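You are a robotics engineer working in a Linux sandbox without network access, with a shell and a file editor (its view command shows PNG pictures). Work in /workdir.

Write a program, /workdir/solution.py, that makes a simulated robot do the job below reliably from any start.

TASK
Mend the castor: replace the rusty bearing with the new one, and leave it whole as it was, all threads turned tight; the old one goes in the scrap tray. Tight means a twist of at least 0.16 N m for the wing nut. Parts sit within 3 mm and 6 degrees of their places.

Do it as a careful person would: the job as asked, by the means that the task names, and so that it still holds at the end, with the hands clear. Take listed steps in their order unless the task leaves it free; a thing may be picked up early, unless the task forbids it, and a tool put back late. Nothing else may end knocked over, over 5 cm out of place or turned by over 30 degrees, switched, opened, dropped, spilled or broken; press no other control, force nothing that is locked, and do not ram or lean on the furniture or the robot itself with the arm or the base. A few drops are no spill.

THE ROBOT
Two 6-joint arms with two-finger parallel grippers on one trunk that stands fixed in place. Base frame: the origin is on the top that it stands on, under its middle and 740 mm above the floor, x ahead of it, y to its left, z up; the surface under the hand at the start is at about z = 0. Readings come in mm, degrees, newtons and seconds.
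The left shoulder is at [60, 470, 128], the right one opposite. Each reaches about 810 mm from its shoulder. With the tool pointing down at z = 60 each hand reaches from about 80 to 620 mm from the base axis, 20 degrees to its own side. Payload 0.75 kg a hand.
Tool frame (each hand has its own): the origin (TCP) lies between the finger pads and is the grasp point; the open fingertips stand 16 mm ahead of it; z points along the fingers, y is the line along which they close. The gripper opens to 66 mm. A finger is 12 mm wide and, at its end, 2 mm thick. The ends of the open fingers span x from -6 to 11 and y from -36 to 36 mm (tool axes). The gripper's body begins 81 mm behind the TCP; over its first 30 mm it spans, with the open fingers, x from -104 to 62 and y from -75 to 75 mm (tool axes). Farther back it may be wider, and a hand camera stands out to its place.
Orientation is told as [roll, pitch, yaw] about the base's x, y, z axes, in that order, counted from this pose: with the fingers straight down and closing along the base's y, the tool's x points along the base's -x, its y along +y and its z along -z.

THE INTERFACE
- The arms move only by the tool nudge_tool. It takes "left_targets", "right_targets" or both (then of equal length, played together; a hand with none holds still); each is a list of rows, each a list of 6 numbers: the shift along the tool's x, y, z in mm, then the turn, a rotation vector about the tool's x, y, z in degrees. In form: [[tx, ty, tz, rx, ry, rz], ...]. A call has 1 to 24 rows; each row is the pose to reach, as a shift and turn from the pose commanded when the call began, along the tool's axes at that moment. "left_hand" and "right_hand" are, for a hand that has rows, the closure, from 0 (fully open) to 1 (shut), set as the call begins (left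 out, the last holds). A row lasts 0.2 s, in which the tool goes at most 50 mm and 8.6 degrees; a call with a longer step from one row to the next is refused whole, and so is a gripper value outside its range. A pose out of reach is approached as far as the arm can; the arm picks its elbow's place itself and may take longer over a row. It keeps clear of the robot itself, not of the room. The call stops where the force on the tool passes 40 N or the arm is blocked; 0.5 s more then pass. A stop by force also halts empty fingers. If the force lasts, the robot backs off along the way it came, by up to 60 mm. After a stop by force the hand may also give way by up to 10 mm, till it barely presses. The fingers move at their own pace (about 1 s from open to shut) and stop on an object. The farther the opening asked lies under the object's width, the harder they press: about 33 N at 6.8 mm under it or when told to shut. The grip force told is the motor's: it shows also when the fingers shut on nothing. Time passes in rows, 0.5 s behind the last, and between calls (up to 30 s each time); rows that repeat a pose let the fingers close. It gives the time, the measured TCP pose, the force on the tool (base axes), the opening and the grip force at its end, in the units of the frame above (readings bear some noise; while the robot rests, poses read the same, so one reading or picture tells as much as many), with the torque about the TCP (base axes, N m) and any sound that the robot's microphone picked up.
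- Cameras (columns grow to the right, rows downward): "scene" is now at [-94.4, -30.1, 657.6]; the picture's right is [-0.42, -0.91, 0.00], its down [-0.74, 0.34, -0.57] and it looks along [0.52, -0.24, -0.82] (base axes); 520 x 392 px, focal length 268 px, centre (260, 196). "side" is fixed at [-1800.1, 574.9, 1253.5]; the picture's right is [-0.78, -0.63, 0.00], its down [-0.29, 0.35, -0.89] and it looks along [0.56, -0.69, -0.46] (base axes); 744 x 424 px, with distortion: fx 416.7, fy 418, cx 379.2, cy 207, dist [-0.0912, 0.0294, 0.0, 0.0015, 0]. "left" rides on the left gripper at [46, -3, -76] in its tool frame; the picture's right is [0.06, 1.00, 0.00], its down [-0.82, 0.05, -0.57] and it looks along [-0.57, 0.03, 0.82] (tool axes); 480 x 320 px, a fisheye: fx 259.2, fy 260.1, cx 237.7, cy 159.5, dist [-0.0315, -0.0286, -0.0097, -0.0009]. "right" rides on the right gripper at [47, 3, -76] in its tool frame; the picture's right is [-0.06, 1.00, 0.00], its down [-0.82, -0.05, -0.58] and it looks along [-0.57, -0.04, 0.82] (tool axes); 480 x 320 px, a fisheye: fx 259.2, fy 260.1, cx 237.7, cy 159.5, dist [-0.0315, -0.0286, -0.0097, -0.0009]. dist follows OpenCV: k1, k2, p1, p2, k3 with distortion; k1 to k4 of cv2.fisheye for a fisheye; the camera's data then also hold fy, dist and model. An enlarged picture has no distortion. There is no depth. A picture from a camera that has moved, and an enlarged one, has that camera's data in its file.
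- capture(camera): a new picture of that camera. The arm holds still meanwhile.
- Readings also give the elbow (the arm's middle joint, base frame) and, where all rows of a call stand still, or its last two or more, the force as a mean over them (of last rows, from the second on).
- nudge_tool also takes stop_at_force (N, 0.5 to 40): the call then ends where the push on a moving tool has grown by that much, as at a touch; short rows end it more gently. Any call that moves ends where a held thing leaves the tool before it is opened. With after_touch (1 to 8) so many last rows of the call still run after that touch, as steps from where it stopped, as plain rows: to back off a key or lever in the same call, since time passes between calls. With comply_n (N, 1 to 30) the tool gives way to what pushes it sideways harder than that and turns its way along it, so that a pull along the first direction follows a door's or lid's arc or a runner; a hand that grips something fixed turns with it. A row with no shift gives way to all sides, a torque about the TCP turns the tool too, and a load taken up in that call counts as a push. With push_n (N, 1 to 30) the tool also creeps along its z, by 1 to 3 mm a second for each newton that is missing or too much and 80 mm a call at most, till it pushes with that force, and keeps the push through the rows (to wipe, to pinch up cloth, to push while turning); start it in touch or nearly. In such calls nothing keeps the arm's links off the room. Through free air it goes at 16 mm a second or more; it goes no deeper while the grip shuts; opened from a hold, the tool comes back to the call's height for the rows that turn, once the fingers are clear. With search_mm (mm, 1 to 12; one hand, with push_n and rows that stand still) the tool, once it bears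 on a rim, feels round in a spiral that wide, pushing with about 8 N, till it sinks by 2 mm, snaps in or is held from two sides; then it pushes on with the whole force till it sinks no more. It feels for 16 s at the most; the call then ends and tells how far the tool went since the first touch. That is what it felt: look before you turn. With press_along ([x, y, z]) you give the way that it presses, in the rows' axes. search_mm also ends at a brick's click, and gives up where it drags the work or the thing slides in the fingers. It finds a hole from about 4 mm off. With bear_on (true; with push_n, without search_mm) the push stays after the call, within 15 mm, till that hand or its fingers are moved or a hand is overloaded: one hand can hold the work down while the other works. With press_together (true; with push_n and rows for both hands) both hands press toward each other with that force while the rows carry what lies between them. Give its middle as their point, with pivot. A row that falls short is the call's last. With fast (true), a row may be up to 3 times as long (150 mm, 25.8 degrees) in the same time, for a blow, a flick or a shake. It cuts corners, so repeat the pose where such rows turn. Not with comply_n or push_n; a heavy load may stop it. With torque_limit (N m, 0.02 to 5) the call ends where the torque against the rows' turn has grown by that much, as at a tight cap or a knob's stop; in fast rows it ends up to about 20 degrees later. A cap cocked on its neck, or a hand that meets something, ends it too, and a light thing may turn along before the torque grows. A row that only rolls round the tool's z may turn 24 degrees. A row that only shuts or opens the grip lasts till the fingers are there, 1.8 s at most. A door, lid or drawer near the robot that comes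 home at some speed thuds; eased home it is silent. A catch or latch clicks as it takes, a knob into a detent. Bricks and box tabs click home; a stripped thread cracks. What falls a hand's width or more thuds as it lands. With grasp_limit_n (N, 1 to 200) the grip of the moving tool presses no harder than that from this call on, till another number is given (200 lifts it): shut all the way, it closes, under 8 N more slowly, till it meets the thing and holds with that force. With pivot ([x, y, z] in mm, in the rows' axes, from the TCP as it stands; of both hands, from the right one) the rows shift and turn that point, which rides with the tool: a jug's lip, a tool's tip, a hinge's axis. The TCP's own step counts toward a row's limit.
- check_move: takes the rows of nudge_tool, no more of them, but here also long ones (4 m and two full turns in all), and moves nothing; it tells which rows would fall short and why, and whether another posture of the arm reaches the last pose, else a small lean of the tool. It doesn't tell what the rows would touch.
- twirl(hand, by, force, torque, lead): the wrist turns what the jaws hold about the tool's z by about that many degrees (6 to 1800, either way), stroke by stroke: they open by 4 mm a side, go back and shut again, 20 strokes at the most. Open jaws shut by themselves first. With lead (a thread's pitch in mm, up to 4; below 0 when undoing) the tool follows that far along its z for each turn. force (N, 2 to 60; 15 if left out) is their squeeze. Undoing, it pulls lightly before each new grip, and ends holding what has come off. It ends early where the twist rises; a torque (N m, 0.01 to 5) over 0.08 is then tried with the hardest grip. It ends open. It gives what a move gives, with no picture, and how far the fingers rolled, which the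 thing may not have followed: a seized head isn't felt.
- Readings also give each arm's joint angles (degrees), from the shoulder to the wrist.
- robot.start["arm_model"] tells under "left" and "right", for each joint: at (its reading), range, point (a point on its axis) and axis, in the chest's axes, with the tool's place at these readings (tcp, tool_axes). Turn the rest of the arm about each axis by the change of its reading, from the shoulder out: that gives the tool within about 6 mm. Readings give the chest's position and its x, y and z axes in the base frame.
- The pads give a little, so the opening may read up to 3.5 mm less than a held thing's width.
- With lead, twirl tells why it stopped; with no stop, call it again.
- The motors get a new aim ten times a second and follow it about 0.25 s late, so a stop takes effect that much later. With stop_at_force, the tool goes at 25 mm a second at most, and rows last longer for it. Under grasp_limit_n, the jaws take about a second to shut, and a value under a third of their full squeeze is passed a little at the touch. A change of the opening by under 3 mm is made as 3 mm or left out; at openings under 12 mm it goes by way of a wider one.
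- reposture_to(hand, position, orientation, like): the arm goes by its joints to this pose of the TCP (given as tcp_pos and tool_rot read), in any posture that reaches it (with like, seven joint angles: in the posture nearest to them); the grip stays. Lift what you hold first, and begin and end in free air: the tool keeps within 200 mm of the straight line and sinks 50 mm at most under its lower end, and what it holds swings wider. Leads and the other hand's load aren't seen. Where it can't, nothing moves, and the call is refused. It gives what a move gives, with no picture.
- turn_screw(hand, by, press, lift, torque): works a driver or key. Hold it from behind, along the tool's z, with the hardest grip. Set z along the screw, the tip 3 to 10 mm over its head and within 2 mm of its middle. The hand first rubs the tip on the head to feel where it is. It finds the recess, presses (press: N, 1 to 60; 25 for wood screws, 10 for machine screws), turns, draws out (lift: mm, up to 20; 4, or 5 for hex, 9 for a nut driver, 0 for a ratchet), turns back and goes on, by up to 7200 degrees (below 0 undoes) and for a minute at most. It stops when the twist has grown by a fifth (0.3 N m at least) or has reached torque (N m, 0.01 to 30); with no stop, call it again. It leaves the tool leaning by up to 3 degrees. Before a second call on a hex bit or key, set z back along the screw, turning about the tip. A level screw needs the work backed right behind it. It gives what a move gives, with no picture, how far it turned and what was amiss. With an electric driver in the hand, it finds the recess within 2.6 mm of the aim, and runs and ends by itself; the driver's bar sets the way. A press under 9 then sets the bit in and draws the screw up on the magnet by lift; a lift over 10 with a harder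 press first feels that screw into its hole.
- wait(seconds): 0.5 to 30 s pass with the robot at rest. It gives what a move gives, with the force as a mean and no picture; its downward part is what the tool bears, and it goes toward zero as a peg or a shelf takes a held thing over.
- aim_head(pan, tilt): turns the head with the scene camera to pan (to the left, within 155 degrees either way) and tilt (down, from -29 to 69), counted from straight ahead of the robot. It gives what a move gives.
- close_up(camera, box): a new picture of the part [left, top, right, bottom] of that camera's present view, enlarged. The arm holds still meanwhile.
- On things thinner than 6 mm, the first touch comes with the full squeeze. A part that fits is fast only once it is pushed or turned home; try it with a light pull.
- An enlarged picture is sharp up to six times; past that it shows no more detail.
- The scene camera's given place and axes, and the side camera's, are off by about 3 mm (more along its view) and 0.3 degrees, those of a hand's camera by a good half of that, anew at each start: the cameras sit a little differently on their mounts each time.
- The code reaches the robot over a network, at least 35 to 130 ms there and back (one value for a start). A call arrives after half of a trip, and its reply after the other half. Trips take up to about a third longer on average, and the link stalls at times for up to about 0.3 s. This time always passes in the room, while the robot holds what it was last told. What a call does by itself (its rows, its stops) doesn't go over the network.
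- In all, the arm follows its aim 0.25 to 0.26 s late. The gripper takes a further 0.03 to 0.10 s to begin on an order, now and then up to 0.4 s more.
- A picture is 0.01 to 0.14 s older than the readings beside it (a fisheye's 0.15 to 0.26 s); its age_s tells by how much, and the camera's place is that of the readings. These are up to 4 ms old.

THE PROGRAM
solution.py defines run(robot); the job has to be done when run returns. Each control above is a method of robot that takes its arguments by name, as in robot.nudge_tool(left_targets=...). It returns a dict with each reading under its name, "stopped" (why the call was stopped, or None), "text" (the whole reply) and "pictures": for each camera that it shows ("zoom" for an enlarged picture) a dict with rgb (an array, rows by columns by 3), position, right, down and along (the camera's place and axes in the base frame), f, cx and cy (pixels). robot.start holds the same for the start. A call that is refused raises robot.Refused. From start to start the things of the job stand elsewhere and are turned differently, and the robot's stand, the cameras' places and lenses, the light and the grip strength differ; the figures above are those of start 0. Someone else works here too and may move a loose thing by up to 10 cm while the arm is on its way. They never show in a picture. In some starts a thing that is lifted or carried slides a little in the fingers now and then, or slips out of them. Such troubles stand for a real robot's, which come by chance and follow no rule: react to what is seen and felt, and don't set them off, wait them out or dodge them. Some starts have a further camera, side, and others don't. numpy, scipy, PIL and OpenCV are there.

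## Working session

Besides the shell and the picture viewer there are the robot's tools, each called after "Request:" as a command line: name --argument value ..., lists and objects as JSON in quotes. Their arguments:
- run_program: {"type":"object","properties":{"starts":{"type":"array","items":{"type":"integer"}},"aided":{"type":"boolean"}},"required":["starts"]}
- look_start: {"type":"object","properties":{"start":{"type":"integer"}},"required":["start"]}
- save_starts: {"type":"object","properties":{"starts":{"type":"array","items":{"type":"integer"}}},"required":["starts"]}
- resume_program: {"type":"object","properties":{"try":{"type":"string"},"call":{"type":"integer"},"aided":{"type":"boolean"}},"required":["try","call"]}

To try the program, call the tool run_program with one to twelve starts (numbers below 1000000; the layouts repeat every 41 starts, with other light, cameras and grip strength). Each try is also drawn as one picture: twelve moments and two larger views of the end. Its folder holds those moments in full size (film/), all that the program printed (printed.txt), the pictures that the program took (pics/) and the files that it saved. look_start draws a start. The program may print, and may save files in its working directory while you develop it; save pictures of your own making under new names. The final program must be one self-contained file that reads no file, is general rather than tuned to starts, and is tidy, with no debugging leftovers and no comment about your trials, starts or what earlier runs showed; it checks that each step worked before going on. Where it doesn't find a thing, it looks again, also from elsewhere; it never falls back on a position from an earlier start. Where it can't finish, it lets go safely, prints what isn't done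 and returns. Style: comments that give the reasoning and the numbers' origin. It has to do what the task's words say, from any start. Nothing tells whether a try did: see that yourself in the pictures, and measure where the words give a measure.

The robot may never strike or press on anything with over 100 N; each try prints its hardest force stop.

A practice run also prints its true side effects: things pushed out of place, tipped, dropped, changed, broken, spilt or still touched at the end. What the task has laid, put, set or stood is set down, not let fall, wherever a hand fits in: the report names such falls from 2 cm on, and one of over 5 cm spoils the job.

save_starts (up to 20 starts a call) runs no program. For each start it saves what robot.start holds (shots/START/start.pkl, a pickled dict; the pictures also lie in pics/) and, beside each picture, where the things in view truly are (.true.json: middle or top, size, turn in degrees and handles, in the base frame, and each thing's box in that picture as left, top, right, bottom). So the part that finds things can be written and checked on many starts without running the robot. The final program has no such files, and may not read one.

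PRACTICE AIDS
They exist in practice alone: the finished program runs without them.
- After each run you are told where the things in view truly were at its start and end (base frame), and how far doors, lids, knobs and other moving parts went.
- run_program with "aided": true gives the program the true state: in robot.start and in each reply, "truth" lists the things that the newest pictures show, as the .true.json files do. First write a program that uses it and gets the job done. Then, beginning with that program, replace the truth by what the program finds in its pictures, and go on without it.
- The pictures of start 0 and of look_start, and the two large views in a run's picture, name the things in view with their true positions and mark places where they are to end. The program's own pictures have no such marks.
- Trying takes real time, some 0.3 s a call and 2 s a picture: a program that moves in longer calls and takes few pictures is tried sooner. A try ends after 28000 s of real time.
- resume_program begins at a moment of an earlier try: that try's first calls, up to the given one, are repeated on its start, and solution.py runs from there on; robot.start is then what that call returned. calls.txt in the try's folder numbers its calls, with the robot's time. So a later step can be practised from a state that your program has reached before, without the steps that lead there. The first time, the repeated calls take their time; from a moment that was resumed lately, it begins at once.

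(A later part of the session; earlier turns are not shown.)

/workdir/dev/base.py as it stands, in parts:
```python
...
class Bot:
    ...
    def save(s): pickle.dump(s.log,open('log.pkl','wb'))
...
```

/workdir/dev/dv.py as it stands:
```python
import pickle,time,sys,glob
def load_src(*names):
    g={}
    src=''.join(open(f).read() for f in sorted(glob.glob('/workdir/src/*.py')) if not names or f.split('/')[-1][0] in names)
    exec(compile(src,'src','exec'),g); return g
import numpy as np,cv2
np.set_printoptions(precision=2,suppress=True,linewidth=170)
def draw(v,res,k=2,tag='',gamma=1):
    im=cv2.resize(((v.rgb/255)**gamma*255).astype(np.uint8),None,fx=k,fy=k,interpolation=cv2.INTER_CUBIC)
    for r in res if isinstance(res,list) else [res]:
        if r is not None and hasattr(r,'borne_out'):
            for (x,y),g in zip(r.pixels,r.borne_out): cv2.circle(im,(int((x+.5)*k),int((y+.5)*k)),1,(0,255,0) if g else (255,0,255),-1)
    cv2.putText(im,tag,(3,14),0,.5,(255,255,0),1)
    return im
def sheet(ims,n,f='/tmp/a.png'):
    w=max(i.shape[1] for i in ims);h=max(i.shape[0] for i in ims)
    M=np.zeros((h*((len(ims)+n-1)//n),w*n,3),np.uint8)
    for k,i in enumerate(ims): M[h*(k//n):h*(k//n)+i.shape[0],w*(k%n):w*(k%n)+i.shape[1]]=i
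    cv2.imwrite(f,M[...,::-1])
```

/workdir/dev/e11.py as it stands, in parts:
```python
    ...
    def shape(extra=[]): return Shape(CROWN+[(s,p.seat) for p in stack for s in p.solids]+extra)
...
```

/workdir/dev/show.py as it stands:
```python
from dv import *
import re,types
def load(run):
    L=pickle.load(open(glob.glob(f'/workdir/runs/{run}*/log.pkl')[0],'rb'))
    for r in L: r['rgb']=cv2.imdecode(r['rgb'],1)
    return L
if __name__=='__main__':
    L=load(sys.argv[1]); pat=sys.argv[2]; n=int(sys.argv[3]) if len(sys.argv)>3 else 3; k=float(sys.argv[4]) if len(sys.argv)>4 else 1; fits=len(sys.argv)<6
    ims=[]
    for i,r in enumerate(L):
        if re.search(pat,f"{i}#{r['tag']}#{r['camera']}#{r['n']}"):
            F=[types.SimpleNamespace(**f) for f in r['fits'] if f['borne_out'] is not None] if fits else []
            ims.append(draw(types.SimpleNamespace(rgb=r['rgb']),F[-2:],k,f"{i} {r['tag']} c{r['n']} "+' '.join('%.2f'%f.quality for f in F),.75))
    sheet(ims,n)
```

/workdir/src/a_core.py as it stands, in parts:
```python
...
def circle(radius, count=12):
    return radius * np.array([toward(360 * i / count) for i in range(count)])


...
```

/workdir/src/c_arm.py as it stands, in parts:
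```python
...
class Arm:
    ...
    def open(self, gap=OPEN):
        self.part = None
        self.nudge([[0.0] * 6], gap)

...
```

Request:
run_program --starts '[212,217,219,220,221,223,224,225,226,227,228,229]' --aided false

```text
start 212: the program ran to its end; ended at 1084 s after 674 calls; force stops 0; side effects: none; picture: runs/073_start212/film.png
truly, at the start (base frame, mm): new bearing middle [295.0, -99.0, 5.0], turned 19.0 degrees; top race middle [350.0, 70.0, 141.0], turned -90.0 degrees; dust cover middle [350.0, 70.0, 151.0], turned -90.0 degrees; steel sleeve middle [350.0, 70.0, 172.0], turned -90.0 degrees; red bumper middle [350.0, 70.0, 168.0], turned -90.0 degrees; thick washer middle [350.0, 70.0, 190.0], turned -90.0 degrees; wing nut middle [350.0, 70.0, 206.0], turned -90.0 degrees; rusty bearing middle [350.0, 70.0, 133.0], turned -90.0 degrees; castor scrap top [330.0, -230.0, 4.0], turned -90.0 degrees; letter o tile middle [320.0, 515.0, 29.0], turned -90.0 degrees; rupee tile middle [235.0, 515.0, 29.0], turned -90.0 degrees; figure nine tile middle [320.0, 585.0, 29.0], turned -90.0 degrees; letter y tile middle [235.0, 585.0, 29.0], turned -90.0 degrees; figure one tile middle [405.0, 585.0, 29.0], turned -90.0 degrees; tile stand middle [320.0, 585.0, 8.0], turned -90.0 degrees; letter i tile middle [320.0, 655.0, 29.0], turned -90.0 degrees
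truly, at the end (base frame, mm): new bearing middle [350.0, 70.0, 133.0], turned 47.0 degrees; top race middle [350.0, 70.0, 141.0], turned -91.0 degrees; dust cover middle [350.0, 71.0, 151.0], turned -74.0 degrees; steel sleeve middle [350.0, 70.0, 172.0], turned -81.0 degrees; red bumper middle [350.0, 70.0, 168.0], turned -91.0 degrees; thick washer middle [349.0, 70.0, 190.0], turned -89.0 degrees; wing nut middle [350.0, 70.0, 206.0], turned 122.0 degrees; rusty bearing middle [329.0, -230.0, 9.0], turned 136.0 degrees; castor scrap top [330.0, -230.0, 4.0], turned -90.0 degrees; rupee tile middle [235.0, 515.0, 29.0], turned -90.0 degrees; letter o tile middle [320.0, 515.0, 29.0], turned -90.0 degrees; letter y tile middle [235.0, 585.0, 29.0], turned -90.0 degrees; scrap tray middle [330.0, -230.0, 14.0], turned -90.0 degrees; figure nine tile middle [320.0, 585.0, 29.0], turned -90.0 degrees; tile stand middle [320.0, 585.0, 8.0], turned -90.0 degrees; figure one tile middle [405.0, 585.0, 29.0], turned -90.0 degrees
Putting the wing nut on the castor: the wing nut can't be lined up
The castor is mended, and the rusty bearing lies in the scrap tray.
left [] calls 674 pics 128 real 1091 cpu 36

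start 217: the program ran to its end; ended at 1069 s after 663 calls; force stops 1, the hardest at 40 N; side effects: none; picture: runs/073_start217/film.png
truly, at the start (base frame, mm): new bearing middle [136.0, -169.0, 5.0], turned 174.0 degrees; top race middle [300.0, 20.0, 141.0], turned -90.0 degrees; dust cover middle [300.0, 20.0, 151.0], turned -90.0 degrees; steel sleeve middle [300.0, 20.0, 172.0], turned -90.0 degrees; red bumper middle [300.0, 20.0, 168.0], turned -90.0 degrees; thick washer middle [300.0, 20.0, 190.0], turned -90.0 degrees; wing nut middle [300.0, 20.0, 206.0], turned -90.0 degrees; rusty bearing middle [300.0, 20.0, 133.0], turned -90.0 degrees; castor scrap top [302.0, -206.0, 4.0], turned 121.0 degrees; letter o tile middle [270.0, 465.0, 29.0], turned -90.0 degrees; figure nine tile middle [270.0, 535.0, 29.0], turned -90.0 degrees; figure one tile middle [355.0, 535.0, 29.0], turned -90.0 degrees; rupee tile middle [185.0, 465.0, 29.0], turned -90.0 degrees; letter y tile middle [185.0, 535.0, 29.0], turned -90.0 degrees; letter i tile middle [270.0, 605.0, 29.0], turned -90.0 degrees; tile stand middle [270.0, 535.0, 8.0], turned -90.0 degrees
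truly, at the end (base frame, mm): new bearing middle [300.0, 19.0, 133.0], turned -163.0 degrees; top race middle [300.0, 21.0, 141.0], turned -82.0 degrees; dust cover middle [300.0, 20.0, 151.0], turned -91.0 degrees; steel sleeve middle [300.0, 20.0, 172.0], turned -82.0 degrees; red bumper middle [300.0, 21.0, 168.0], turned -86.0 degrees; thick washer middle [300.0, 21.0, 190.0], turned -94.0 degrees; wing nut middle [300.0, 20.0, 206.0], turned 115.0 degrees; rusty bearing middle [308.0, -207.0, 9.0], turned 134.0 degrees; castor scrap top [304.0, -211.0, 4.0], turned 120.0 degrees; letter o tile middle [270.0, 465.0, 29.0], turned -90.0 degrees; rupee tile middle [185.0, 465.0, 29.0], turned -90.0 degrees; figure nine tile middle [270.0, 535.0, 29.0], turned -90.0 degrees; letter y tile middle [185.0, 535.0, 29.0], turned -90.0 degrees; figure one tile middle [355.0, 535.0, 29.0], turned -90.0 degrees; tile stand middle [270.0, 535.0, 8.0], turned -90.0 degrees; scrap tray middle [304.0, -211.0, 14.0], turned 120.0 degrees
Putting the new bearing on the castor: stopped in row 10 (left hand): the force on the tool passed its limit at 40 N (the readings are from after the stop); the commanded pose is now the measured one
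The castor is mended, and the rusty bearing lies in the scrap tray.
left [] calls 663 pics 123 real 1061 cpu 36

start 219: the program ran to its end; ended at 1382 s after 794 calls; force stops 0; side effects: none; picture: runs/073_start219/film.png
truly, at the start (base frame, mm): new bearing middle [184.0, -38.0, 5.0], turned 145.0 degrees; top race middle [300.0, 20.0, 141.0], turned -90.0 degrees; dust cover middle [300.0, 20.0, 151.0], turned -90.0 degrees; steel sleeve middle [300.0, 20.0, 172.0], turned -90.0 degrees; red bumper middle [300.0, 20.0, 168.0], turned -90.0 degrees; thick washer middle [300.0, 20.0, 190.0], turned -90.0 degrees; wing nut middle [300.0, 20.0, 206.0], turned -90.0 degrees; rusty bearing middle [300.0, 20.0, 133.0], turned -90.0 degrees; castor scrap top [280.0, -280.0, 4.0], turned -90.0 degrees; letter o tile middle [270.0, 465.0, 29.0], turned -90.0 degrees; figure nine tile middle [270.0, 535.0, 29.0], turned -90.0 degrees; figure one tile middle [355.0, 535.0, 29.0], turned -90.0 degrees; rupee tile middle [185.0, 465.0, 29.0], turned -90.0 degrees; letter y tile middle [185.0, 535.0, 29.0], turned -90.0 degrees; letter i tile middle [270.0, 605.0, 29.0], turned -90.0 degrees; tile stand middle [270.0, 535.0, 8.0], turned -90.0 degrees
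truly, at the end (base frame, mm): new bearing middle [300.0, 20.0, 133.0], turned 133.0 degrees; top race middle [300.0, 20.0, 141.0], turned -78.0 degrees; dust cover middle [300.0, 20.0, 151.0], turned -84.0 degrees; steel sleeve middle [300.0, 20.0, 172.0], turned -85.0 degrees; red bumper middle [300.0, 20.0, 168.0], turned -79.0 degrees; thick washer middle [300.0, 21.0, 190.0], turned -99.0 degrees; wing nut middle [300.0, 20.0, 206.0], turned -64.0 degrees; rusty bearing middle [278.0, -284.0, 9.0], turned -177.0 degrees; castor scrap top [280.0, -280.0, 4.0], turned -90.0 degrees; letter o tile middle [270.0, 465.0, 29.0], turned -90.0 degrees; rupee tile middle [185.0, 465.0, 29.0], turned -90.0 degrees; figure nine tile middle [270.0, 535.0, 29.0], turned -90.0 degrees; letter y tile middle [185.0, 535.0, 29.0], turned -90.0 degrees; scrap tray middle [280.0, -280.0, 14.0], turned -90.0 degrees; figure one tile middle [355.0, 535.0, 29.0], turned -90.0 degrees; tile stand middle [270.0, 535.0, 8.0], turned -90.0 degrees
Putting the rusty bearing in the scrap tray: something is in the way under the rusty bearing
Putting the red bumper on the castor: the castor doesn't look as it should
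Putting the thick washer on the castor: the thick washer has left the fingers
Putting the wing nut on the castor: the wing nut isn't where it lay
Putting the wing nut on the castor: the wing nut isn't on the stem
Putting the wing nut on the castor: the wing nut isn't on the stem
Putting the wing nut on the castor: the wing nut isn't on the stem
The castor is mended, and the rusty bearing lies in the scrap tray.
left [] calls 794 pics 151 real 1361 cpu 134

start 220: the program ran to its end; ended at 1093 s after 694 calls; force stops 0; side effects: none; picture: runs/073_start220/film.png
truly, at the start (base frame, mm): new bearing middle [154.0, -48.0, 5.0], turned 122.0 degrees; top race middle [300.0, 20.0, 141.0], turned -90.0 degrees; dust cover middle [300.0, 20.0, 151.0], turned -90.0 degrees; red bumper middle [300.0, 20.0, 168.0], turned -90.0 degrees; thick washer middle [300.0, 20.0, 190.0], turned -90.0 degrees; wing nut middle [300.0, 20.0, 206.0], turned -90.0 degrees; rusty bearing middle [300.0, 20.0, 133.0], turned -90.0 degrees; castor scrap top [280.0, -280.0, 4.0], turned -90.0 degrees; letter o tile middle [270.0, 465.0, 29.0], turned -90.0 degrees; figure nine tile middle [270.0, 535.0, 29.0], turned -90.0 degrees; figure one tile middle [355.0, 535.0, 29.0], turned -90.0 degrees; rupee tile middle [185.0, 465.0, 29.0], turned -90.0 degrees; letter y tile middle [185.0, 535.0, 29.0], turned -90.0 degrees; letter i tile middle [270.0, 605.0, 29.0], turned -90.0 degrees; tile stand middle [270.0, 535.0, 8.0], turned -90.0 degrees; scrap tray middle [280.0, -280.0, 14.0], turned -90.0 degrees
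truly, at the end (base frame, mm): new bearing middle [301.0, 20.0, 133.0], turned 158.0 degrees; top race middle [300.0, 21.0, 141.0], turned -85.0 degrees; dust cover middle [299.0, 20.0, 151.0], turned -85.0 degrees; red bumper middle [301.0, 21.0, 168.0], turned -89.0 degrees; thick washer middle [300.0, 20.0, 190.0], turned -97.0 degrees; wing nut middle [300.0, 20.0, 206.0], turned 104.0 degrees; rusty bearing middle [277.0, -274.0, 9.0], turned 134.0 degrees; castor scrap top [280.0, -280.0, 4.0], turned -90.0 degrees; letter o tile middle [270.0, 465.0, 29.0], turned -90.0 degrees; rupee tile middle [185.0, 465.0, 29.0], turned -90.0 degrees; figure nine tile middle [270.0, 535.0, 29.0], turned -90.0 degrees; scrap tray middle [280.0, -280.0, 14.0], turned -90.0 degrees; letter y tile middle [185.0, 535.0, 29.0], turned -90.0 degrees; tile stand middle [270.0, 535.0, 8.0], turned -90.0 degrees; figure one tile middle [355.0, 535.0, 29.0], turned -90.0 degrees; letter i tile middle [270.0, 605.0, 29.0], turned -90.0 degrees
The castor is mended, and the rusty bearing lies in the scrap tray.
left [] calls 694 pics 126 real 1016 cpu 34

start 221: the program ran to its end; ended at 921 s after 492 calls; force stops 0; side effects: none; picture: runs/073_start221/film.png
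truly, at the start (base frame, mm): new bearing middle [178.0, -24.0, 5.0], turned -37.0 degrees; top race middle [300.0, 70.0, 141.0], turned -90.0 degrees; dust cover middle [300.0, 70.0, 151.0], turned -90.0 degrees; steel sleeve middle [300.0, 70.0, 172.0], turned -90.0 degrees; red bumper middle [300.0, 70.0, 168.0], turned -90.0 degrees; thick washer middle [300.0, 70.0, 190.0], turned -90.0 degrees; wing nut middle [300.0, 70.0, 206.0], turned -90.0 degrees; rusty bearing middle [300.0, 70.0, 133.0], turned -90.0 degrees; castor scrap top [177.0, -197.0, 4.0], turned 62.0 degrees; letter o tile middle [270.0, 515.0, 29.0], turned -90.0 degrees; figure nine tile middle [270.0, 585.0, 29.0], turned -90.0 degrees; rupee tile middle [185.0, 515.0, 29.0], turned -90.0 degrees; figure one tile middle [355.0, 585.0, 29.0], turned -90.0 degrees; letter y tile middle [185.0, 585.0, 29.0], turned -90.0 degrees; tile stand middle [270.0, 585.0, 8.0], turned -90.0 degrees; valve ball middle [360.0, -650.0, 44.0], turned -90.0 degrees
truly, at the end (base frame, mm): new bearing middle [84.0, 11.0, 5.0], turned -36.0 degrees; top race middle [453.0, 317.0, 4.0], turned -52.0 degrees; dust cover middle [208.0, 180.0, 6.0], turned -94.0 degrees; steel sleeve middle [376.0, 289.0, 15.0], turned -61.0 degrees; red bumper middle [437.0, 212.0, 11.0], turned -66.0 degrees; thick washer middle [162.0, 107.0, 3.0], turned -107.0 degrees; wing nut middle [331.0, 200.0, 12.0], turned 150.0 degrees; rusty bearing middle [181.0, -197.0, 9.0], turned 78.0 degrees; castor scrap top [177.0, -197.0, 4.0], turned 62.0 degrees; letter o tile middle [270.0, 515.0, 29.0], turned -90.0 degrees; rupee tile middle [185.0, 515.0, 29.0], turned -90.0 degrees; leaflet middle [470.0, -234.0, 133.0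], turned -98.0 degrees; figure nine tile middle [270.0, 585.0, 29.0], turned -90.0 degrees; letter y tile middle [185.0, 585.0, 29.0], turned -90.0 degrees; scrap tray middle [177.0, -197.0, 14.0], turned 62.0 degrees; figure one tile middle [355.0, 585.0, 29.0], turned -90.0 degrees
Putting the new bearing on the castor: the new bearing has moved
Putting the new bearing on the castor: the new bearing has moved
Putting the new bearing on the castor: no hand can get at the new bearing
Putting the new bearing on the castor: the new bearing isn't on the stem
Putting the new bearing on the castor: the new bearing isn't on the stem
Putting the new bearing on the castor: the new bearing isn't on the stem
Putting the new bearing on the castor: the new bearing isn't on the stem
Putting the new bearing on the castor: the new bearing isn't on the stem
Given up: the new bearing is nowhere to be seen.
Not done: putting the new bearing on the castor
Not done: putting the top race on the castor
Not done: putting the dust cover on the castor
Not done: putting the steel sleeve on the castor
Not done: putting the red bumper on the castor
Not done: putting the thick washer on the castor
Not done: putting the wing nut on the castor and tightening it
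left [('new bearing', 'on the castor')] calls 492 pics 113 real 733 cpu 52

start 223: the program ran to its end; ended at 829 s after 452 calls; force stops 0; side effects: none; picture: runs/073_start223/film.png
truly, at the start (base frame, mm): new bearing middle [223.0, 47.0, 5.0], turned -89.0 degrees; top race middle [350.0, 70.0, 141.0], turned -90.0 degrees; dust cover middle [350.0, 70.0, 151.0], turned -90.0 degrees; steel sleeve middle [350.0, 70.0, 172.0], turned -90.0 degrees; red bumper middle [350.0, 70.0, 168.0], turned -90.0 degrees; thick washer middle [350.0, 70.0, 190.0], turned -90.0 degrees; wing nut middle [350.0, 70.0, 206.0], turned -90.0 degrees; rusty bearing middle [350.0, 70.0, 133.0], turned -90.0 degrees; castor scrap top [247.0, -207.0, 4.0], turned -46.0 degrees; letter o tile middle [320.0, 515.0, 29.0], turned -90.0 degrees; rupee tile middle [235.0, 515.0, 29.0], turned -90.0 degrees; figure nine tile middle [320.0, 585.0, 29.0], turned -90.0 degrees; letter y tile middle [235.0, 585.0, 29.0], turned -90.0 degrees; figure one tile middle [405.0, 585.0, 29.0], turned -90.0 degrees; tile stand middle [320.0, 585.0, 8.0], turned -90.0 degrees; letter i tile middle [320.0, 655.0, 29.0], turned -90.0 degrees
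truly, at the end (base frame, mm): new bearing middle [223.0, 47.0, 5.0], turned -89.0 degrees; top race middle [465.0, 341.0, 4.0], turned -53.0 degrees; dust cover middle [361.0, 310.0, 6.0], turned -44.0 degrees; steel sleeve middle [119.0, 133.0, 15.0], turned -101.0 degrees; red bumper middle [453.0, 238.0, 11.0], turned -67.0 degrees; thick washer middle [239.0, 178.0, 3.0], turned -94.0 degrees; wing nut middle [349.0, 205.0, 12.0], turned 141.0 degrees; rusty bearing middle [80.0, -39.0, 5.0], turned 141.0 degrees; castor scrap top [247.0, -207.0, 4.0], turned -46.0 degrees; rupee tile middle [235.0, 515.0, 29.0], turned -90.0 degrees; letter o tile middle [320.0, 515.0, 29.0], turned -90.0 degrees; letter y tile middle [235.0, 585.0, 29.0], turned -90.0 degrees; scrap tray middle [247.0, -207.0, 14.0], turned -46.0 degrees; figure nine tile middle [320.0, 585.0, 29.0], turned -90.0 degrees; tile stand middle [320.0, 585.0, 8.0], turned -90.0 degrees; figure one tile middle [405.0, 585.0, 29.0], turned -90.0 degrees
Putting the rusty bearing in the scrap tray: the rusty bearing has moved
Putting the rusty bearing in the scrap tray: no hand can get at the rusty bearing
Putting the rusty bearing in the scrap tray: the rusty bearing isn't on the stem
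Putting the rusty bearing in the scrap tray: the rusty bearing isn't on the stem
Putting the rusty bearing in the scrap tray: the rusty bearing isn't on the stem
Putting the rusty bearing in the scrap tray: the rusty bearing isn't on the stem
Putting the rusty bearing in the scrap tray: the rusty bearing isn't on the stem
Given up: the rusty bearing is nowhere to be seen.
Not done: putting the rusty bearing in the scrap tray
Not done: putting the new bearing on the castor
Not done: putting the top race on the castor
Not done: putting the dust cover on the castor
Not done: putting the steel sleeve on the castor
Not done: putting the red bumper on the castor
Not done: putting the thick washer on the castor
Not done: putting the wing nut on the castor and tightening it
left [('rusty bearing', 'in the scrap tray')] calls 452 pics 125 real 703 cpu 65

start 224: the program ran to its end; ended at 1130 s after 667 calls; force stops 0; side effects: none; picture: runs/073_start224/film.png
truly, at the start (base frame, mm): new bearing middle [213.0, -17.0, 5.0], turned -177.0 degrees; top race middle [350.0, 70.0, 141.0], turned -90.0 degrees; dust cover middle [350.0, 70.0, 151.0], turned -90.0 degrees; steel sleeve middle [350.0, 70.0, 172.0], turned -90.0 degrees; red bumper middle [350.0, 70.0, 168.0], turned -90.0 degrees; thick washer middle [350.0, 70.0, 190.0], turned -90.0 degrees; wing nut middle [350.0, 70.0, 206.0], turned -90.0 degrees; rusty bearing middle [350.0, 70.0, 133.0], turned -90.0 degrees; castor scrap top [330.0, -230.0, 4.0], turned -90.0 degrees; letter o tile middle [320.0, 515.0, 29.0], turned -90.0 degrees; rupee tile middle [235.0, 515.0, 29.0], turned -90.0 degrees; figure nine tile middle [320.0, 585.0, 29.0], turned -90.0 degrees; letter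 y tile middle [235.0, 585.0, 29.0], turned -90.0 degrees; figure one tile middle [405.0, 585.0, 29.0], turned -90.0 degrees; tile stand middle [320.0, 585.0, 8.0], turned -90.0 degrees; letter i tile middle [320.0, 655.0, 29.0], turned -90.0 degrees
truly, at the end (base frame, mm): new bearing middle [350.0, 69.0, 133.0], turned -158.0 degrees; top race middle [350.0, 70.0, 141.0], turned -77.0 degrees; dust cover middle [350.0, 70.0, 151.0], turned -91.0 degrees; steel sleeve middle [350.0, 70.0, 172.0], turned -79.0 degrees; red bumper middle [351.0, 70.0, 168.0], turned -91.0 degrees; thick washer middle [350.0, 71.0, 190.0], turned -88.0 degrees; wing nut middle [350.0, 70.0, 206.0], turned 127.0 degrees; rusty bearing middle [332.0, -231.0, 9.0], turned 143.0 degrees; castor scrap top [333.0, -230.0, 4.0], turned -90.0 degrees; rupee tile middle [235.0, 515.0, 29.0], turned -90.0 degrees; letter o tile middle [320.0, 515.0, 29.0], turned -90.0 degrees; letter y tile middle [235.0, 585.0, 29.0], turned -90.0 degrees; scrap tray middle [333.0, -230.0, 14.0], turned -90.0 degrees; figure nine tile middle [320.0, 585.0, 29.0], turned -90.0 degrees; tile stand middle [320.0, 585.0, 8.0], turned -90.0 degrees; figure one tile middle [405.0, 585.0, 29.0], turned -90.0 degrees
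Putting the top race on the castor: the top race isn't under the hand
The castor is mended, and the rusty bearing lies in the scrap tray.
left [] calls 667 pics 124 real 1068 cpu 38

start 225: the program ran to its end; ended at 1254 s after 773 calls; force stops 1, the hardest at 40 N; side effects: castor scrap was pushed out of place; picture: runs/073_start225/film.png
truly, at the start (base frame, mm): new bearing middle [183.0, -54.0, 5.0], turned 91.0 degrees; top race middle [400.0, 70.0, 141.0], turned -90.0 degrees; dust cover middle [400.0, 70.0, 151.0], turned -90.0 degrees; steel sleeve middle [400.0, 70.0, 172.0], turned -90.0 degrees; red bumper middle [400.0, 70.0, 168.0], turned -90.0 degrees; thick washer middle [400.0, 70.0, 190.0], turned -90.0 degrees; wing nut middle [400.0, 70.0, 206.0], turned -90.0 degrees; rusty bearing middle [400.0, 70.0, 133.0], turned -90.0 degrees; castor scrap top [380.0, -230.0, 4.0], turned -90.0 degrees; rupee tile middle [285.0, 515.0, 29.0], turned -90.0 degrees; letter o tile middle [370.0, 515.0, 29.0], turned -90.0 degrees; letter y tile middle [285.0, 585.0, 29.0], turned -90.0 degrees; figure nine tile middle [370.0, 585.0, 29.0], turned -90.0 degrees; tile stand middle [370.0, 585.0, 8.0], turned -90.0 degrees; letter p tile middle [285.0, 655.0, 29.0], turned -90.0 degrees; figure one tile middle [455.0, 585.0, 29.0], turned -90.0 degrees
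truly, at the end (base frame, mm): new bearing middle [400.0, 69.0, 133.0], turned 116.0 degrees; top race middle [399.0, 70.0, 141.0], turned -92.0 degrees; dust cover middle [399.0, 70.0, 151.0], turned -92.0 degrees; red bumper middle [399.0, 70.0, 168.0], turned -91.0 degrees; thick washer middle [400.0, 70.0, 190.0], turned -82.0 degrees; wing nut middle [354.0, -191.0, 11.0], turned 127.0 degrees; rusty bearing middle [279.0, -279.0, 9.0], turned 61.0 degrees; castor scrap top [295.0, -257.0, 4.0], turned -137.0 degrees; rupee tile middle [285.0, 515.0, 29.0], turned -90.0 degrees; scrap tray middle [295.0, -257.0, 14.0], turned -137.0 degrees; letter o tile middle [370.0, 515.0, 29.0], turned -90.0 degrees; letter y tile middle [285.0, 585.0, 29.0], turned -90.0 degrees; figure nine tile middle [370.0, 585.0, 29.0], turned -90.0 degrees; tile stand middle [370.0, 585.0, 8.0], turned -90.0 degrees; letter p tile middle [285.0, 655.0, 29.0], turned -90.0 degrees; figure one tile middle [455.0, 585.0, 29.0], turned -90.0 degrees
Putting the steel sleeve aside: the steel sleeve has left the fingers
Putting the thick washer on the castor: the thick washer has left the fingers
Putting the wing nut on the castor: the wing nut has left the fingers
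Putting the wing nut on the castor: the wing nut isn't on the stem
Putting the wing nut on the castor: the fingers are 25 mm apart on the wing nut
Putting the wing nut on the castor: the fingers are 25 mm apart on the wing nut
Putting the wing nut on the castor: the wing nut has moved
Putting the wing nut on the castor: the wing nut isn't where it lay
Putting the wing nut on the castor: the wing nut has moved
Putting the wing nut on the castor: the wing nut isn't under the hand
Putting the wing nut on the castor: the wing nut has moved
Putting the wing nut on the castor: the wing nut has moved
Putting the wing nut on the castor: a pose is out of reach
Putting the wing nut on the castor: the wing nut has moved
Putting the wing nut on the castor: the wing nut has moved
Putting the wing nut on the castor: stopped in row 3 (right hand): the force on the tool passed its limit at 40 N (the readings are from after the stop); the commanded pose is now the measured one
Given up: Putting the wing nut on the castor: stopped in row 3 (right hand): the force on the tool passed its limit at 40 N (the readings are from after the stop); the commanded pose is now the measured one.
Not done: putting the wing nut on the castor and tightening it
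left [('wing nut', 'on the castor')] calls 773 pics 150 real 1254 cpu 85

start 226: the program ran to its end; ended at 1264 s after 746 calls; force stops 0; side effects: none; picture: runs/073_start226/film.png
truly, at the start (base frame, mm): new bearing middle [266.0, -150.0, 5.0], turned 5.0 degrees; top race middle [300.0, 20.0, 141.0], turned -90.0 degrees; dust cover middle [300.0, 20.0, 151.0], turned -90.0 degrees; red bumper middle [300.0, 20.0, 168.0], turned -90.0 degrees; thick washer middle [300.0, 20.0, 190.0], turned -90.0 degrees; wing nut middle [300.0, 20.0, 206.0], turned -90.0 degrees; rusty bearing middle [300.0, 20.0, 133.0], turned -90.0 degrees; castor scrap top [127.0, -191.0, 4.0], turned -39.0 degrees; letter o tile middle [270.0, 465.0, 29.0], turned -90.0 degrees; figure nine tile middle [270.0, 535.0, 29.0], turned -90.0 degrees; figure one tile middle [355.0, 535.0, 29.0], turned -90.0 degrees; rupee tile middle [185.0, 465.0, 29.0], turned -90.0 degrees; letter y tile middle [185.0, 535.0, 29.0], turned -90.0 degrees; tile stand middle [270.0, 535.0, 8.0], turned -90.0 degrees; letter i tile middle [270.0, 605.0, 29.0], turned -90.0 degrees; leaflet middle [499.0, -366.0, 133.0], turned -100.0 degrees
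truly, at the end (base frame, mm): new bearing middle [300.0, 20.0, 133.0], turned 41.0 degrees; top race middle [300.0, 20.0, 141.0], turned -89.0 degrees; dust cover middle [300.0, 20.0, 151.0], turned -84.0 degrees; red bumper middle [301.0, 20.0, 168.0], turned -90.0 degrees; thick washer middle [300.0, 21.0, 190.0], turned -97.0 degrees; wing nut middle [300.0, 20.0, 206.0], turned 118.0 degrees; rusty bearing middle [121.0, -191.0, 9.0], turned 170.0 degrees; castor scrap top [122.0, -194.0, 4.0], turned -40.0 degrees; letter o tile middle [270.0, 465.0, 29.0], turned -90.0 degrees; rupee tile middle [185.0, 465.0, 29.0], turned -90.0 degrees; figure nine tile middle [270.0, 535.0, 29.0], turned -90.0 degrees; letter y tile middle [185.0, 535.0, 29.0], turned -90.0 degrees; figure one tile middle [355.0, 535.0, 29.0], turned -90.0 degrees; tile stand middle [270.0, 535.0, 8.0], turned -90.0 degrees; leaflet middle [499.0, -366.0, 133.0], turned -100.0 degrees; letter i tile middle [270.0, 605.0, 29.0], turned -90.0 degrees
Putting the wing nut on the castor: the wing nut has left the fingers
The castor is mended, and the rusty bearing lies in the scrap tray.
left [] calls 746 pics 133 real 1263 cpu 36

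start 227: the program ran to its end; ended at 931 s after 503 calls; force stops 0; side effects: none; picture: runs/073_start227/film.png
truly, at the start (base frame, mm): new bearing middle [251.0, -108.0, 5.0], turned -120.0 degrees; top race middle [350.0, 70.0, 141.0], turned -90.0 degrees; dust cover middle [350.0, 70.0, 151.0], turned -90.0 degrees; steel sleeve middle [350.0, 70.0, 172.0], turned -90.0 degrees; red bumper middle [350.0, 70.0, 168.0], turned -90.0 degrees; thick washer middle [350.0, 70.0, 190.0], turned -90.0 degrees; wing nut middle [350.0, 70.0, 206.0], turned -90.0 degrees; rusty bearing middle [350.0, 70.0, 133.0], turned -90.0 degrees; castor scrap top [330.0, -230.0, 4.0], turned -90.0 degrees; letter o tile middle [320.0, 515.0, 29.0], turned -90.0 degrees; rupee tile middle [235.0, 515.0, 29.0], turned -90.0 degrees; figure nine tile middle [320.0, 585.0, 29.0], turned -90.0 degrees; letter y tile middle [235.0, 585.0, 29.0], turned -90.0 degrees; figure one tile middle [405.0, 585.0, 29.0], turned -90.0 degrees; tile stand middle [320.0, 585.0, 8.0], turned -90.0 degrees; scrap tray middle [330.0, -230.0, 14.0], turned -90.0 degrees
truly, at the end (base frame, mm): new bearing middle [350.0, 70.0, 207.0], turned -100.0 degrees; top race middle [380.0, 295.0, 4.0], turned -68.0 degrees; dust cover middle [131.0, 120.0, 6.0], turned -90.0 degrees; steel sleeve middle [440.0, 234.0, 15.0], turned -57.0 degrees; red bumper middle [240.0, 166.0, 11.0], turned -98.0 degrees; thick washer middle [206.0, 63.0, 3.0], turned -108.0 degrees; wing nut middle [349.0, 203.0, 12.0], turned 136.0 degrees; rusty bearing middle [326.0, -233.0, 9.0], turned 121.0 degrees; castor scrap top [330.0, -230.0, 4.0], turned -90.0 degrees; rupee tile middle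 [235.0, 515.0, 29.0], turned -90.0 degrees; letter o tile middle [320.0, 515.0, 29.0], turned -90.0 degrees; letter y tile middle [235.0, 585.0, 29.0], turned -90.0 degrees; scrap tray middle [330.0, -230.0, 14.0], turned -90.0 degrees; figure nine tile middle [320.0, 585.0, 29.0], turned -90.0 degrees; tile stand middle [320.0, 585.0, 8.0], turned -90.0 degrees; figure one tile middle [405.0, 585.0, 29.0], turned -90.0 degrees
Putting the new bearing on the castor: the new bearing isn't on the stem
Putting the new bearing on the castor: the new bearing isn't on the stem
Putting the new bearing on the castor: the new bearing isn't on the stem
Putting the new bearing on the castor: the new bearing isn't on the stem
Putting the new bearing on the castor: the new bearing isn't on the stem
Putting the new bearing on the castor: the new bearing isn't on the stem
Given up: the new bearing is nowhere to be seen.
Not done: putting the new bearing on the castor
Not done: putting the top race on the castor
Not done: putting the dust cover on the castor
Not done: putting the steel sleeve on the castor
Not done: putting the red bumper on the castor
Not done: putting the thick washer on the castor
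Not done: putting the wing nut on the castor and tightening it
left [('new bearing', 'on the castor')] calls 503 pics 118 real 784 cpu 67

start 228: the program ran to its end; ended at 1289 s after 773 calls; force stops 0; side effects: none; picture: runs/073_start228/film.png
truly, at the start (base frame, mm): new bearing middle [212.0, -82.0, 5.0], turned -143.0 degrees; top race middle [300.0, 70.0, 141.0], turned -90.0 degrees; dust cover middle [300.0, 70.0, 151.0], turned -90.0 degrees; steel sleeve middle [300.0, 70.0, 172.0], turned -90.0 degrees; red bumper middle [300.0, 70.0, 168.0], turned -90.0 degrees; thick washer middle [300.0, 70.0, 190.0], turned -90.0 degrees; wing nut middle [300.0, 70.0, 206.0], turned -90.0 degrees; rusty bearing middle [300.0, 70.0, 133.0], turned -90.0 degrees; castor scrap top [280.0, -230.0, 4.0], turned -90.0 degrees; letter o tile middle [270.0, 515.0, 29.0], turned -90.0 degrees; figure nine tile middle [270.0, 585.0, 29.0], turned -90.0 degrees; rupee tile middle [185.0, 515.0, 29.0], turned -90.0 degrees; figure one tile middle [355.0, 585.0, 29.0], turned -90.0 degrees; letter y tile middle [185.0, 585.0, 29.0], turned -90.0 degrees; tile stand middle [270.0, 585.0, 8.0], turned -90.0 degrees; scrap tray middle [280.0, -230.0, 14.0], turned -90.0 degrees
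truly, at the end (base frame, mm): new bearing middle [300.0, 69.0, 133.0], turned -106.0 degrees; top race middle [300.0, 70.0, 141.0], turned -82.0 degrees; dust cover middle [299.0, 70.0, 151.0], turned -89.0 degrees; steel sleeve middle [300.0, 69.0, 172.0], turned -91.0 degrees; red bumper middle [300.0, 70.0, 168.0], turned -104.0 degrees; thick washer middle [299.0, 70.0, 190.0], turned -96.0 degrees; wing nut middle [300.0, 70.0, 206.0], turned 120.0 degrees; rusty bearing middle [278.0, -232.0, 9.0], turned 124.0 degrees; castor scrap top [280.0, -230.0, 4.0], turned -90.0 degrees; letter o tile middle [270.0, 515.0, 29.0], turned -90.0 degrees; rupee tile middle [185.0, 515.0, 29.0], turned -90.0 degrees; scrap tray middle [280.0, -230.0, 14.0], turned -90.0 degrees; figure nine tile middle [270.0, 585.0, 29.0], turned -90.0 degrees; letter y tile middle [185.0, 585.0, 29.0], turned -90.0 degrees; figure one tile middle [355.0, 585.0, 29.0], turned -90.0 degrees; tile stand middle [270.0, 585.0, 8.0], turned -90.0 degrees
Putting the red bumper aside: the red bumper has left the fingers
Putting the red bumper on the castor: the castor doesn't look as it should
Putting the wing nut on the castor: the wing nut has left the fingers
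The castor is mended, and the rusty bearing lies in the scrap tray.
left [] calls 773 pics 137 real 1224 cpu 58

start 229: the program ran to its end; ended at 1148 s after 733 calls; force stops 0; side effects: none; picture: runs/073_start229/film.png
truly, at the start (base frame, mm): new bearing middle [213.0, 66.0, 5.0], turned -55.0 degrees; top race middle [350.0, 70.0, 141.0], turned -90.0 degrees; dust cover middle [350.0, 70.0, 151.0], turned -90.0 degrees; steel sleeve middle [350.0, 70.0, 172.0], turned -90.0 degrees; red bumper middle [350.0, 70.0, 168.0], turned -90.0 degrees; thick washer middle [350.0, 70.0, 190.0], turned -90.0 degrees; wing nut middle [350.0, 70.0, 206.0], turned -90.0 degrees; rusty bearing middle [350.0, 70.0, 133.0], turned -90.0 degrees; castor scrap top [330.0, -230.0, 4.0], turned -90.0 degrees; letter o tile middle [320.0, 515.0, 29.0], turned -90.0 degrees; rupee tile middle [235.0, 515.0, 29.0], turned -90.0 degrees; figure nine tile middle [320.0, 585.0, 29.0], turned -90.0 degrees; letter y tile middle [235.0, 585.0, 29.0], turned -90.0 degrees; figure one tile middle [405.0, 585.0, 29.0], turned -90.0 degrees; tile stand middle [320.0, 585.0, 8.0], turned -90.0 degrees; letter i tile middle [320.0, 655.0, 29.0], turned -90.0 degrees
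truly, at the end (base frame, mm): new bearing middle [350.0, 69.0, 133.0], turned -36.0 degrees; top race middle [350.0, 71.0, 141.0], turned -95.0 degrees; dust cover middle [350.0, 71.0, 151.0], turned -95.0 degrees; steel sleeve middle [350.0, 71.0, 172.0], turned -83.0 degrees; red bumper middle [349.0, 71.0, 168.0], turned -93.0 degrees; thick washer middle [350.0, 71.0, 190.0], turned -87.0 degrees; wing nut middle [350.0, 70.0, 206.0], turned 127.0 degrees; rusty bearing middle [329.0, -230.0, 9.0], turned 161.0 degrees; castor scrap top [330.0, -230.0, 4.0], turned -90.0 degrees; rupee tile middle [235.0, 515.0, 29.0], turned -90.0 degrees; letter o tile middle [320.0, 515.0, 29.0], turned -90.0 degrees; letter y tile middle [235.0, 585.0, 29.0], turned -90.0 degrees; scrap tray middle [330.0, -230.0, 14.0], turned -90.0 degrees; figure nine tile middle [320.0, 585.0, 29.0], turned -90.0 degrees; tile stand middle [320.0, 585.0, 8.0], turned -90.0 degrees; leaflet middle [535.0, -288.0, 133.0], turned -93.0 degrees
Putting the rusty bearing in the scrap tray: the rusty bearing isn't under the hand
Putting the steel sleeve on the castor: the steel sleeve can't be lined up
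Putting the wing nut on the castor: the wing nut has left the fingers
Putting the wing nut on the castor: the fingers are 15 mm apart on the wing nut
Putting the wing nut on the castor: the fingers are 16 mm apart on the wing nut
The castor is mended, and the rusty bearing lies in the scrap tray.
left [] calls 733 pics 142 real 1061 cpu 63
```

```bash
cd /workdir; for r in 221 223; do grep -E "STEP|MISHAP" runs/073_start$r/notes.txt | cut -c1-120 | tail -22 | head -13; done; cd dev; python - <<'E'
from show import *
for r in('221','223'):
    L=load('073_start'+r)
    print([(i,r['tag'][:10],r['n']) for i,r in enumerate(L) if 50<=i<=76])
E
```

```text
[248] == STEP top race held -> aside t 372 cpu 14
[258] == STEP rusty bearing stem -> in the scrap tray t 388 cpu 15
[281] == STEP rusty bearing held -> in the scrap tray t 431 cpu 15
[292] == STEP rusty bearing lying -> in the scrap tray t 451 cpu 16
[308] == STEP rusty bearing held -> in the scrap tray t 479 cpu 16
[318] == STEP new bearing lying -> on the castor t 497 cpu 17
[322] !! MISHAP the new bearing has moved spot_lying<pick_up<advance<persist
[322] == STEP new bearing lying -> on the castor t 508 cpu 17
[324] !! MISHAP the new bearing has moved spot_lying<pick_up<advance<persist
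[324] == STEP new bearing lying -> on the castor t 511 cpu 19
[324] !! MISHAP no hand can get at the new bearing pick_up<advance<persist<work
[324] == STEP new bearing lost -> on the castor t 511 cpu 20
[359] !! MISHAP the new bearing isn't on the stem gauge<find_again<advance<persist
[196] == STEP steel sleeve held -> aside t 295 cpu 17
[205] == STEP dust cover stem -> aside t 311 cpu 17
[219] == STEP dust cover held -> aside t 331 cpu 18
[228] == STEP top race stem -> aside t 346 cpu 18
[242] == STEP top race held -> aside t 366 cpu 19
[251] == STEP rusty bearing stem -> in the scrap tray t 381 cpu 19
[274] == STEP rusty bearing held -> in the scrap tray t 422 cpu 20
[285] == STEP rusty bearing lying -> in the scrap tray t 443 cpu 20
[292] !! MISHAP the rusty bearing has moved spot_lying<pick_up<advance<persist
[292] == STEP rusty bearing lying -> in the scrap tray t 458 cpu 22
[292] !! MISHAP no hand can get at the rusty bearing pick_up<advance<persist<work
[292] == STEP rusty bearing lost -> in the scrap tray t 458 cpu 23
[324] !! MISHAP the rusty bearing isn't on the stem gauge<find_again<advance<persist
[(50, 'spot_lying', 292), (51, 'calibrate<', 296), (52, 'spot_lying', 299), (53, 'pick_up<ad', 302), (54, 'check_grou', 311), (55, 'spot_lying', 318), (56, 'spot_lying', 322), (57, 'spot_lying', 324), (58, 'head_views', 329), (59, 'find_tray<', 330), (60, 'hand_views', 332), (61, 'hand_views', 334), (62, 'hand_views', 337), (63, 'hand_views', 341), (64, 'hand_views', 345), (65, 'hand_views', 348), (66, 'hand_views', 350), (67, 'hand_views', 354), (68, 'gauge<find', 359), (69, 'head_views', 362), (70, 'find_tray<', 363), (71, 'hand_views', 365), (72, 'hand_views', 367), (73, 'hand_views', 370), (74, 'hand_views', 374), (75, 'hand_views', 378), (76, 'hand_views', 381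)]
[(50, 'gauge<grip', 254), (51, 'sight_ring', 260), (52, 'check_grou', 278), (53, 'spot_lying', 285), (54, 'calibrate<', 290), (55, 'spot_lying', 292), (56, 'head_views', 295), (57, 'find_tray<', 296), (58, 'hand_views', 298), (59, 'hand_views', 300), (60, 'hand_views', 303), (61, 'hand_views', 307), (62, 'search_vie', 308), (63, 'hand_views', 312), (64, 'search_vie', 313), (65, 'hand_views', 316), (66, 'search_vie', 317), (67, 'hand_views', 319), (68, 'hand_views', 322), (69, 'gauge<find', 324), (70, 'head_views', 327), (71, 'find_tray<', 328), (72, 'hand_views', 330), (73, 'hand_views', 332), (74, 'hand_views', 335), (75, 'hand_views', 339), (76, 'search_vie', 340)]
```

```bash
cd /workdir/dev; python show.py 073_start221 '^(56|57|58|66|67)#' 3 0.9 nofits; cp /tmp/a.png /tmp/b.png; python show.py 073_start223 '^(55|56|62|64)#' 4 0.9; python - <<'E'
from PIL import Image
a,b=Image.open('/tmp/b.png'),Image.open('/tmp/a.png'); w=max(a.width,b.width); c=Image.new('RGB',(w,a.height+b.height)); c.paste(a,(0,0)); c.paste(b,(0,a.height)); c.save('/tmp/a.png')
E
```

```text
(no output)
```

View /tmp/a.png

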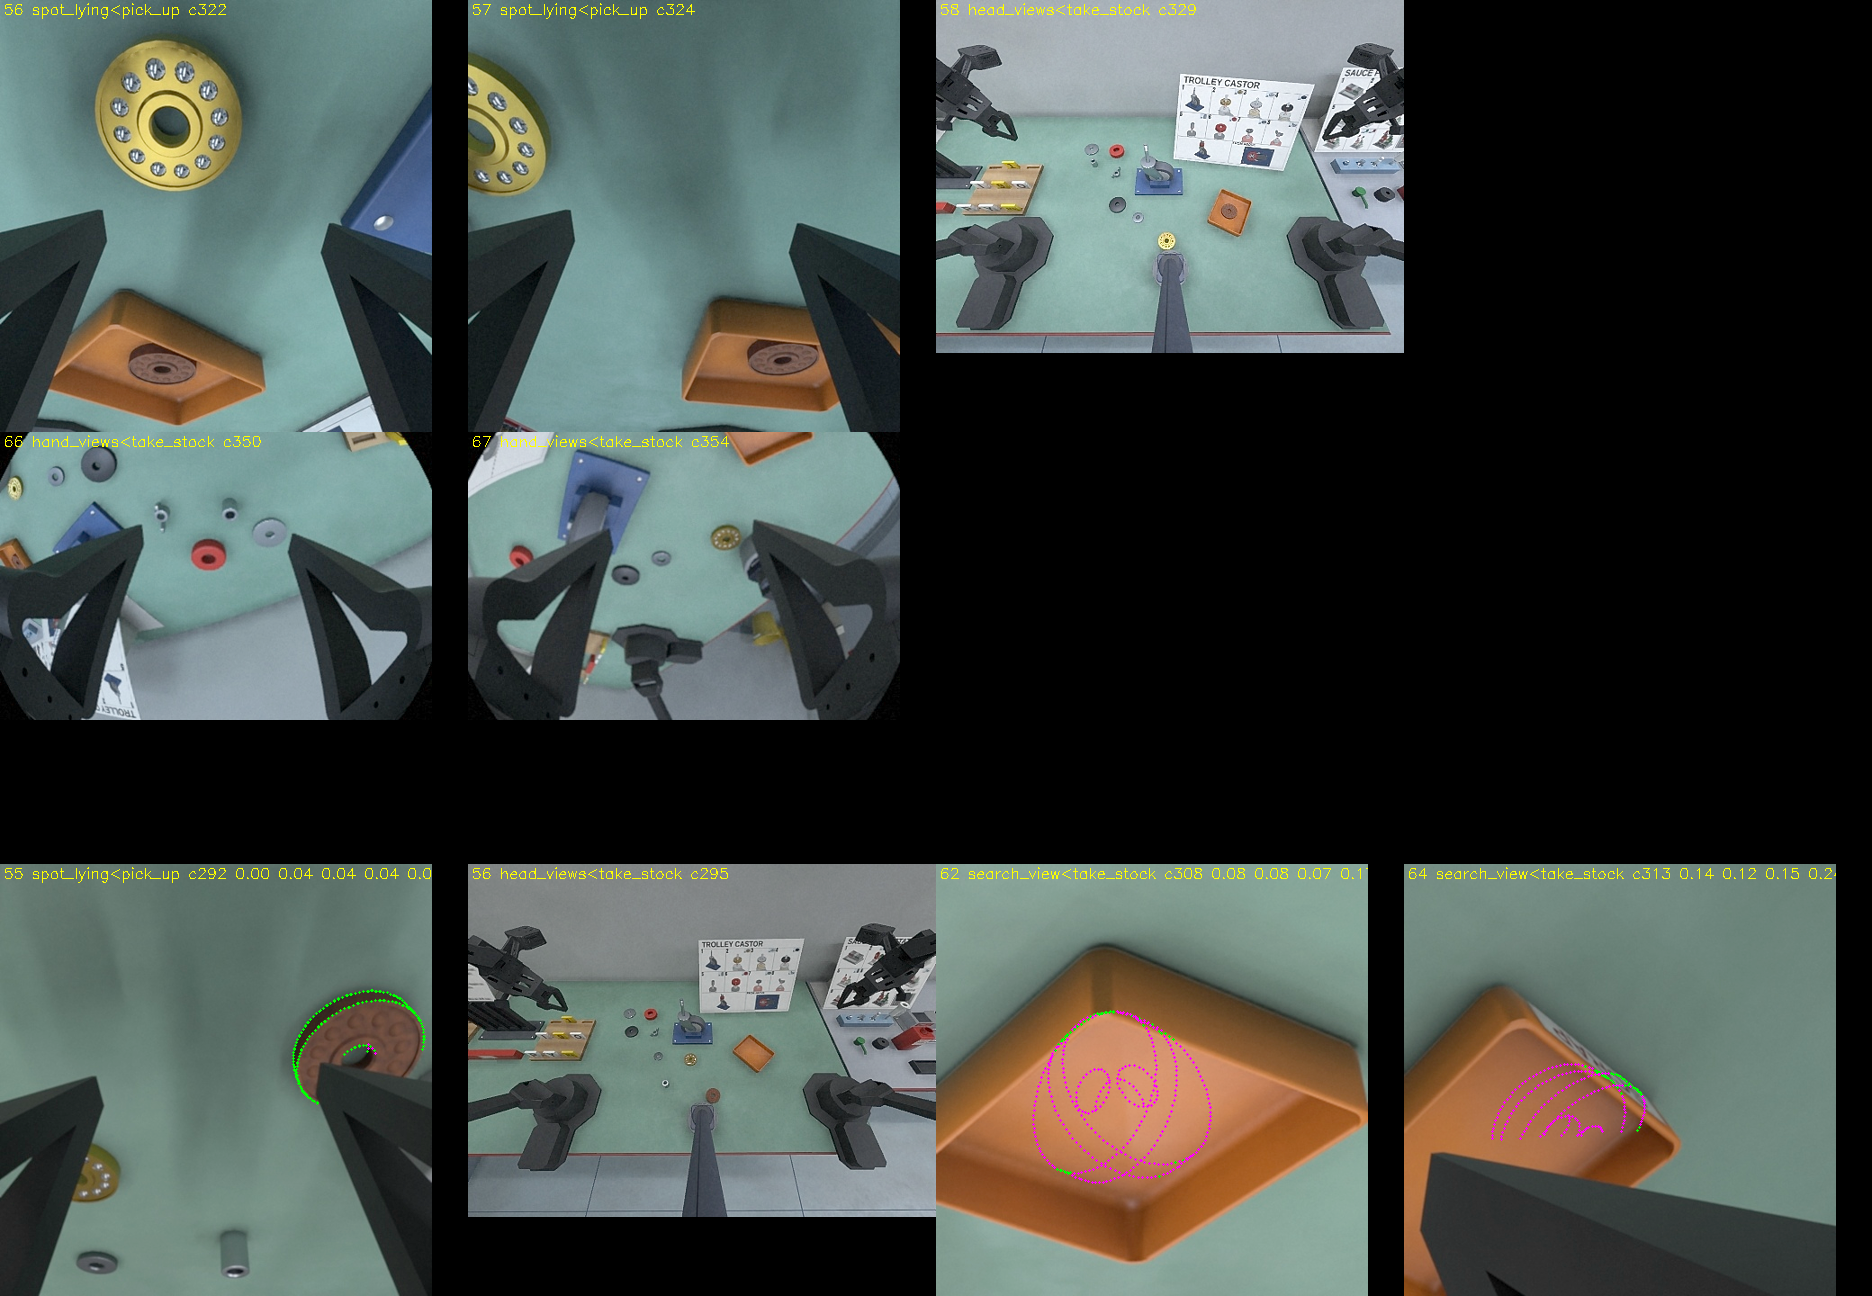

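```bash
cd /workdir/dev; python - <<'E'
from show import *
from PIL import Image
import json
L=load('073_start221'); r=L[58]
print(r['p0'],r['R0'],r['f'],r['c'])
im=r['rgb'].copy()
def proj(P):
    q=(np.array(P,float)-r['p0'])@r['R0']; return q[...,:2]/q[...,2:]*r['f']+r['c']
k=6; x0,y0=205,245
crop=cv2.resize(im[y0:392,x0:315],None,fx=k,fy=k,interpolation=cv2.INTER_CUBIC)
for x in range(-100,101,25):
    for y in range(-75,76,25):
        u=(proj([x,y,0])-[x0,y0]+.5)*k; cv2.circle(crop,tuple(int(a) for a in u),2,(255,0,0) if x or y else (255,255,0),-1)
s=np.array(Image.open('/workdir/start0/pics/000_side.png').convert('RGB'))
j=json.load(open('/workdir/start0/pics/000_side.json')); print({k:j[k] for k in j if k!='rgb'})
R=np.array([j[k] for k in('right','down','along')]).T; q=(np.array([0,0,300.])-j['position'])@R; u=q[:2]/q[2]*j['f']+[j['cx'],j['cy']]; print(u)
a,b=int(u[0]),int(u[1]); c2=cv2.resize(s[max(b-85,0):b+62,a-70:a+70],None,fx=6,fy=6,interpolation=cv2.INTER_CUBIC)
h=max(len(crop),len(c2)); o=np.zeros((h,crop.shape[1]+c2.shape[1],3),np.uint8); o[:len(crop),:crop.shape[1]]=crop; o[:len(c2),crop.shape[1]:]=c2
Image.fromarray(o).save('/tmp/a.png')
E
```

```text
[-91.1  -0.  654.1] [[-0.   -0.85  0.53]
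 [-1.    0.   -0.  ]
 [-0.   -0.53 -0.85]] [230.1 230.1] [259.5 195.5]
{'position': [-1800.1, 574.9, 1253.5], 'right': [-0.7757, -0.6311, 0.0], 'down': [-0.2881, 0.3541, -0.8897], 'along': [0.5615, -0.6902, -0.4565], 'f': 416.7, 'cx': 379.2, 'cy': 207.0, 'fy': 418.0, 'dist': [-0.0912, 0.0294, 0.0, 0.0015, 0], 'model': 'radial', 'age_s': 0.045}
[145.5  235.52]
```

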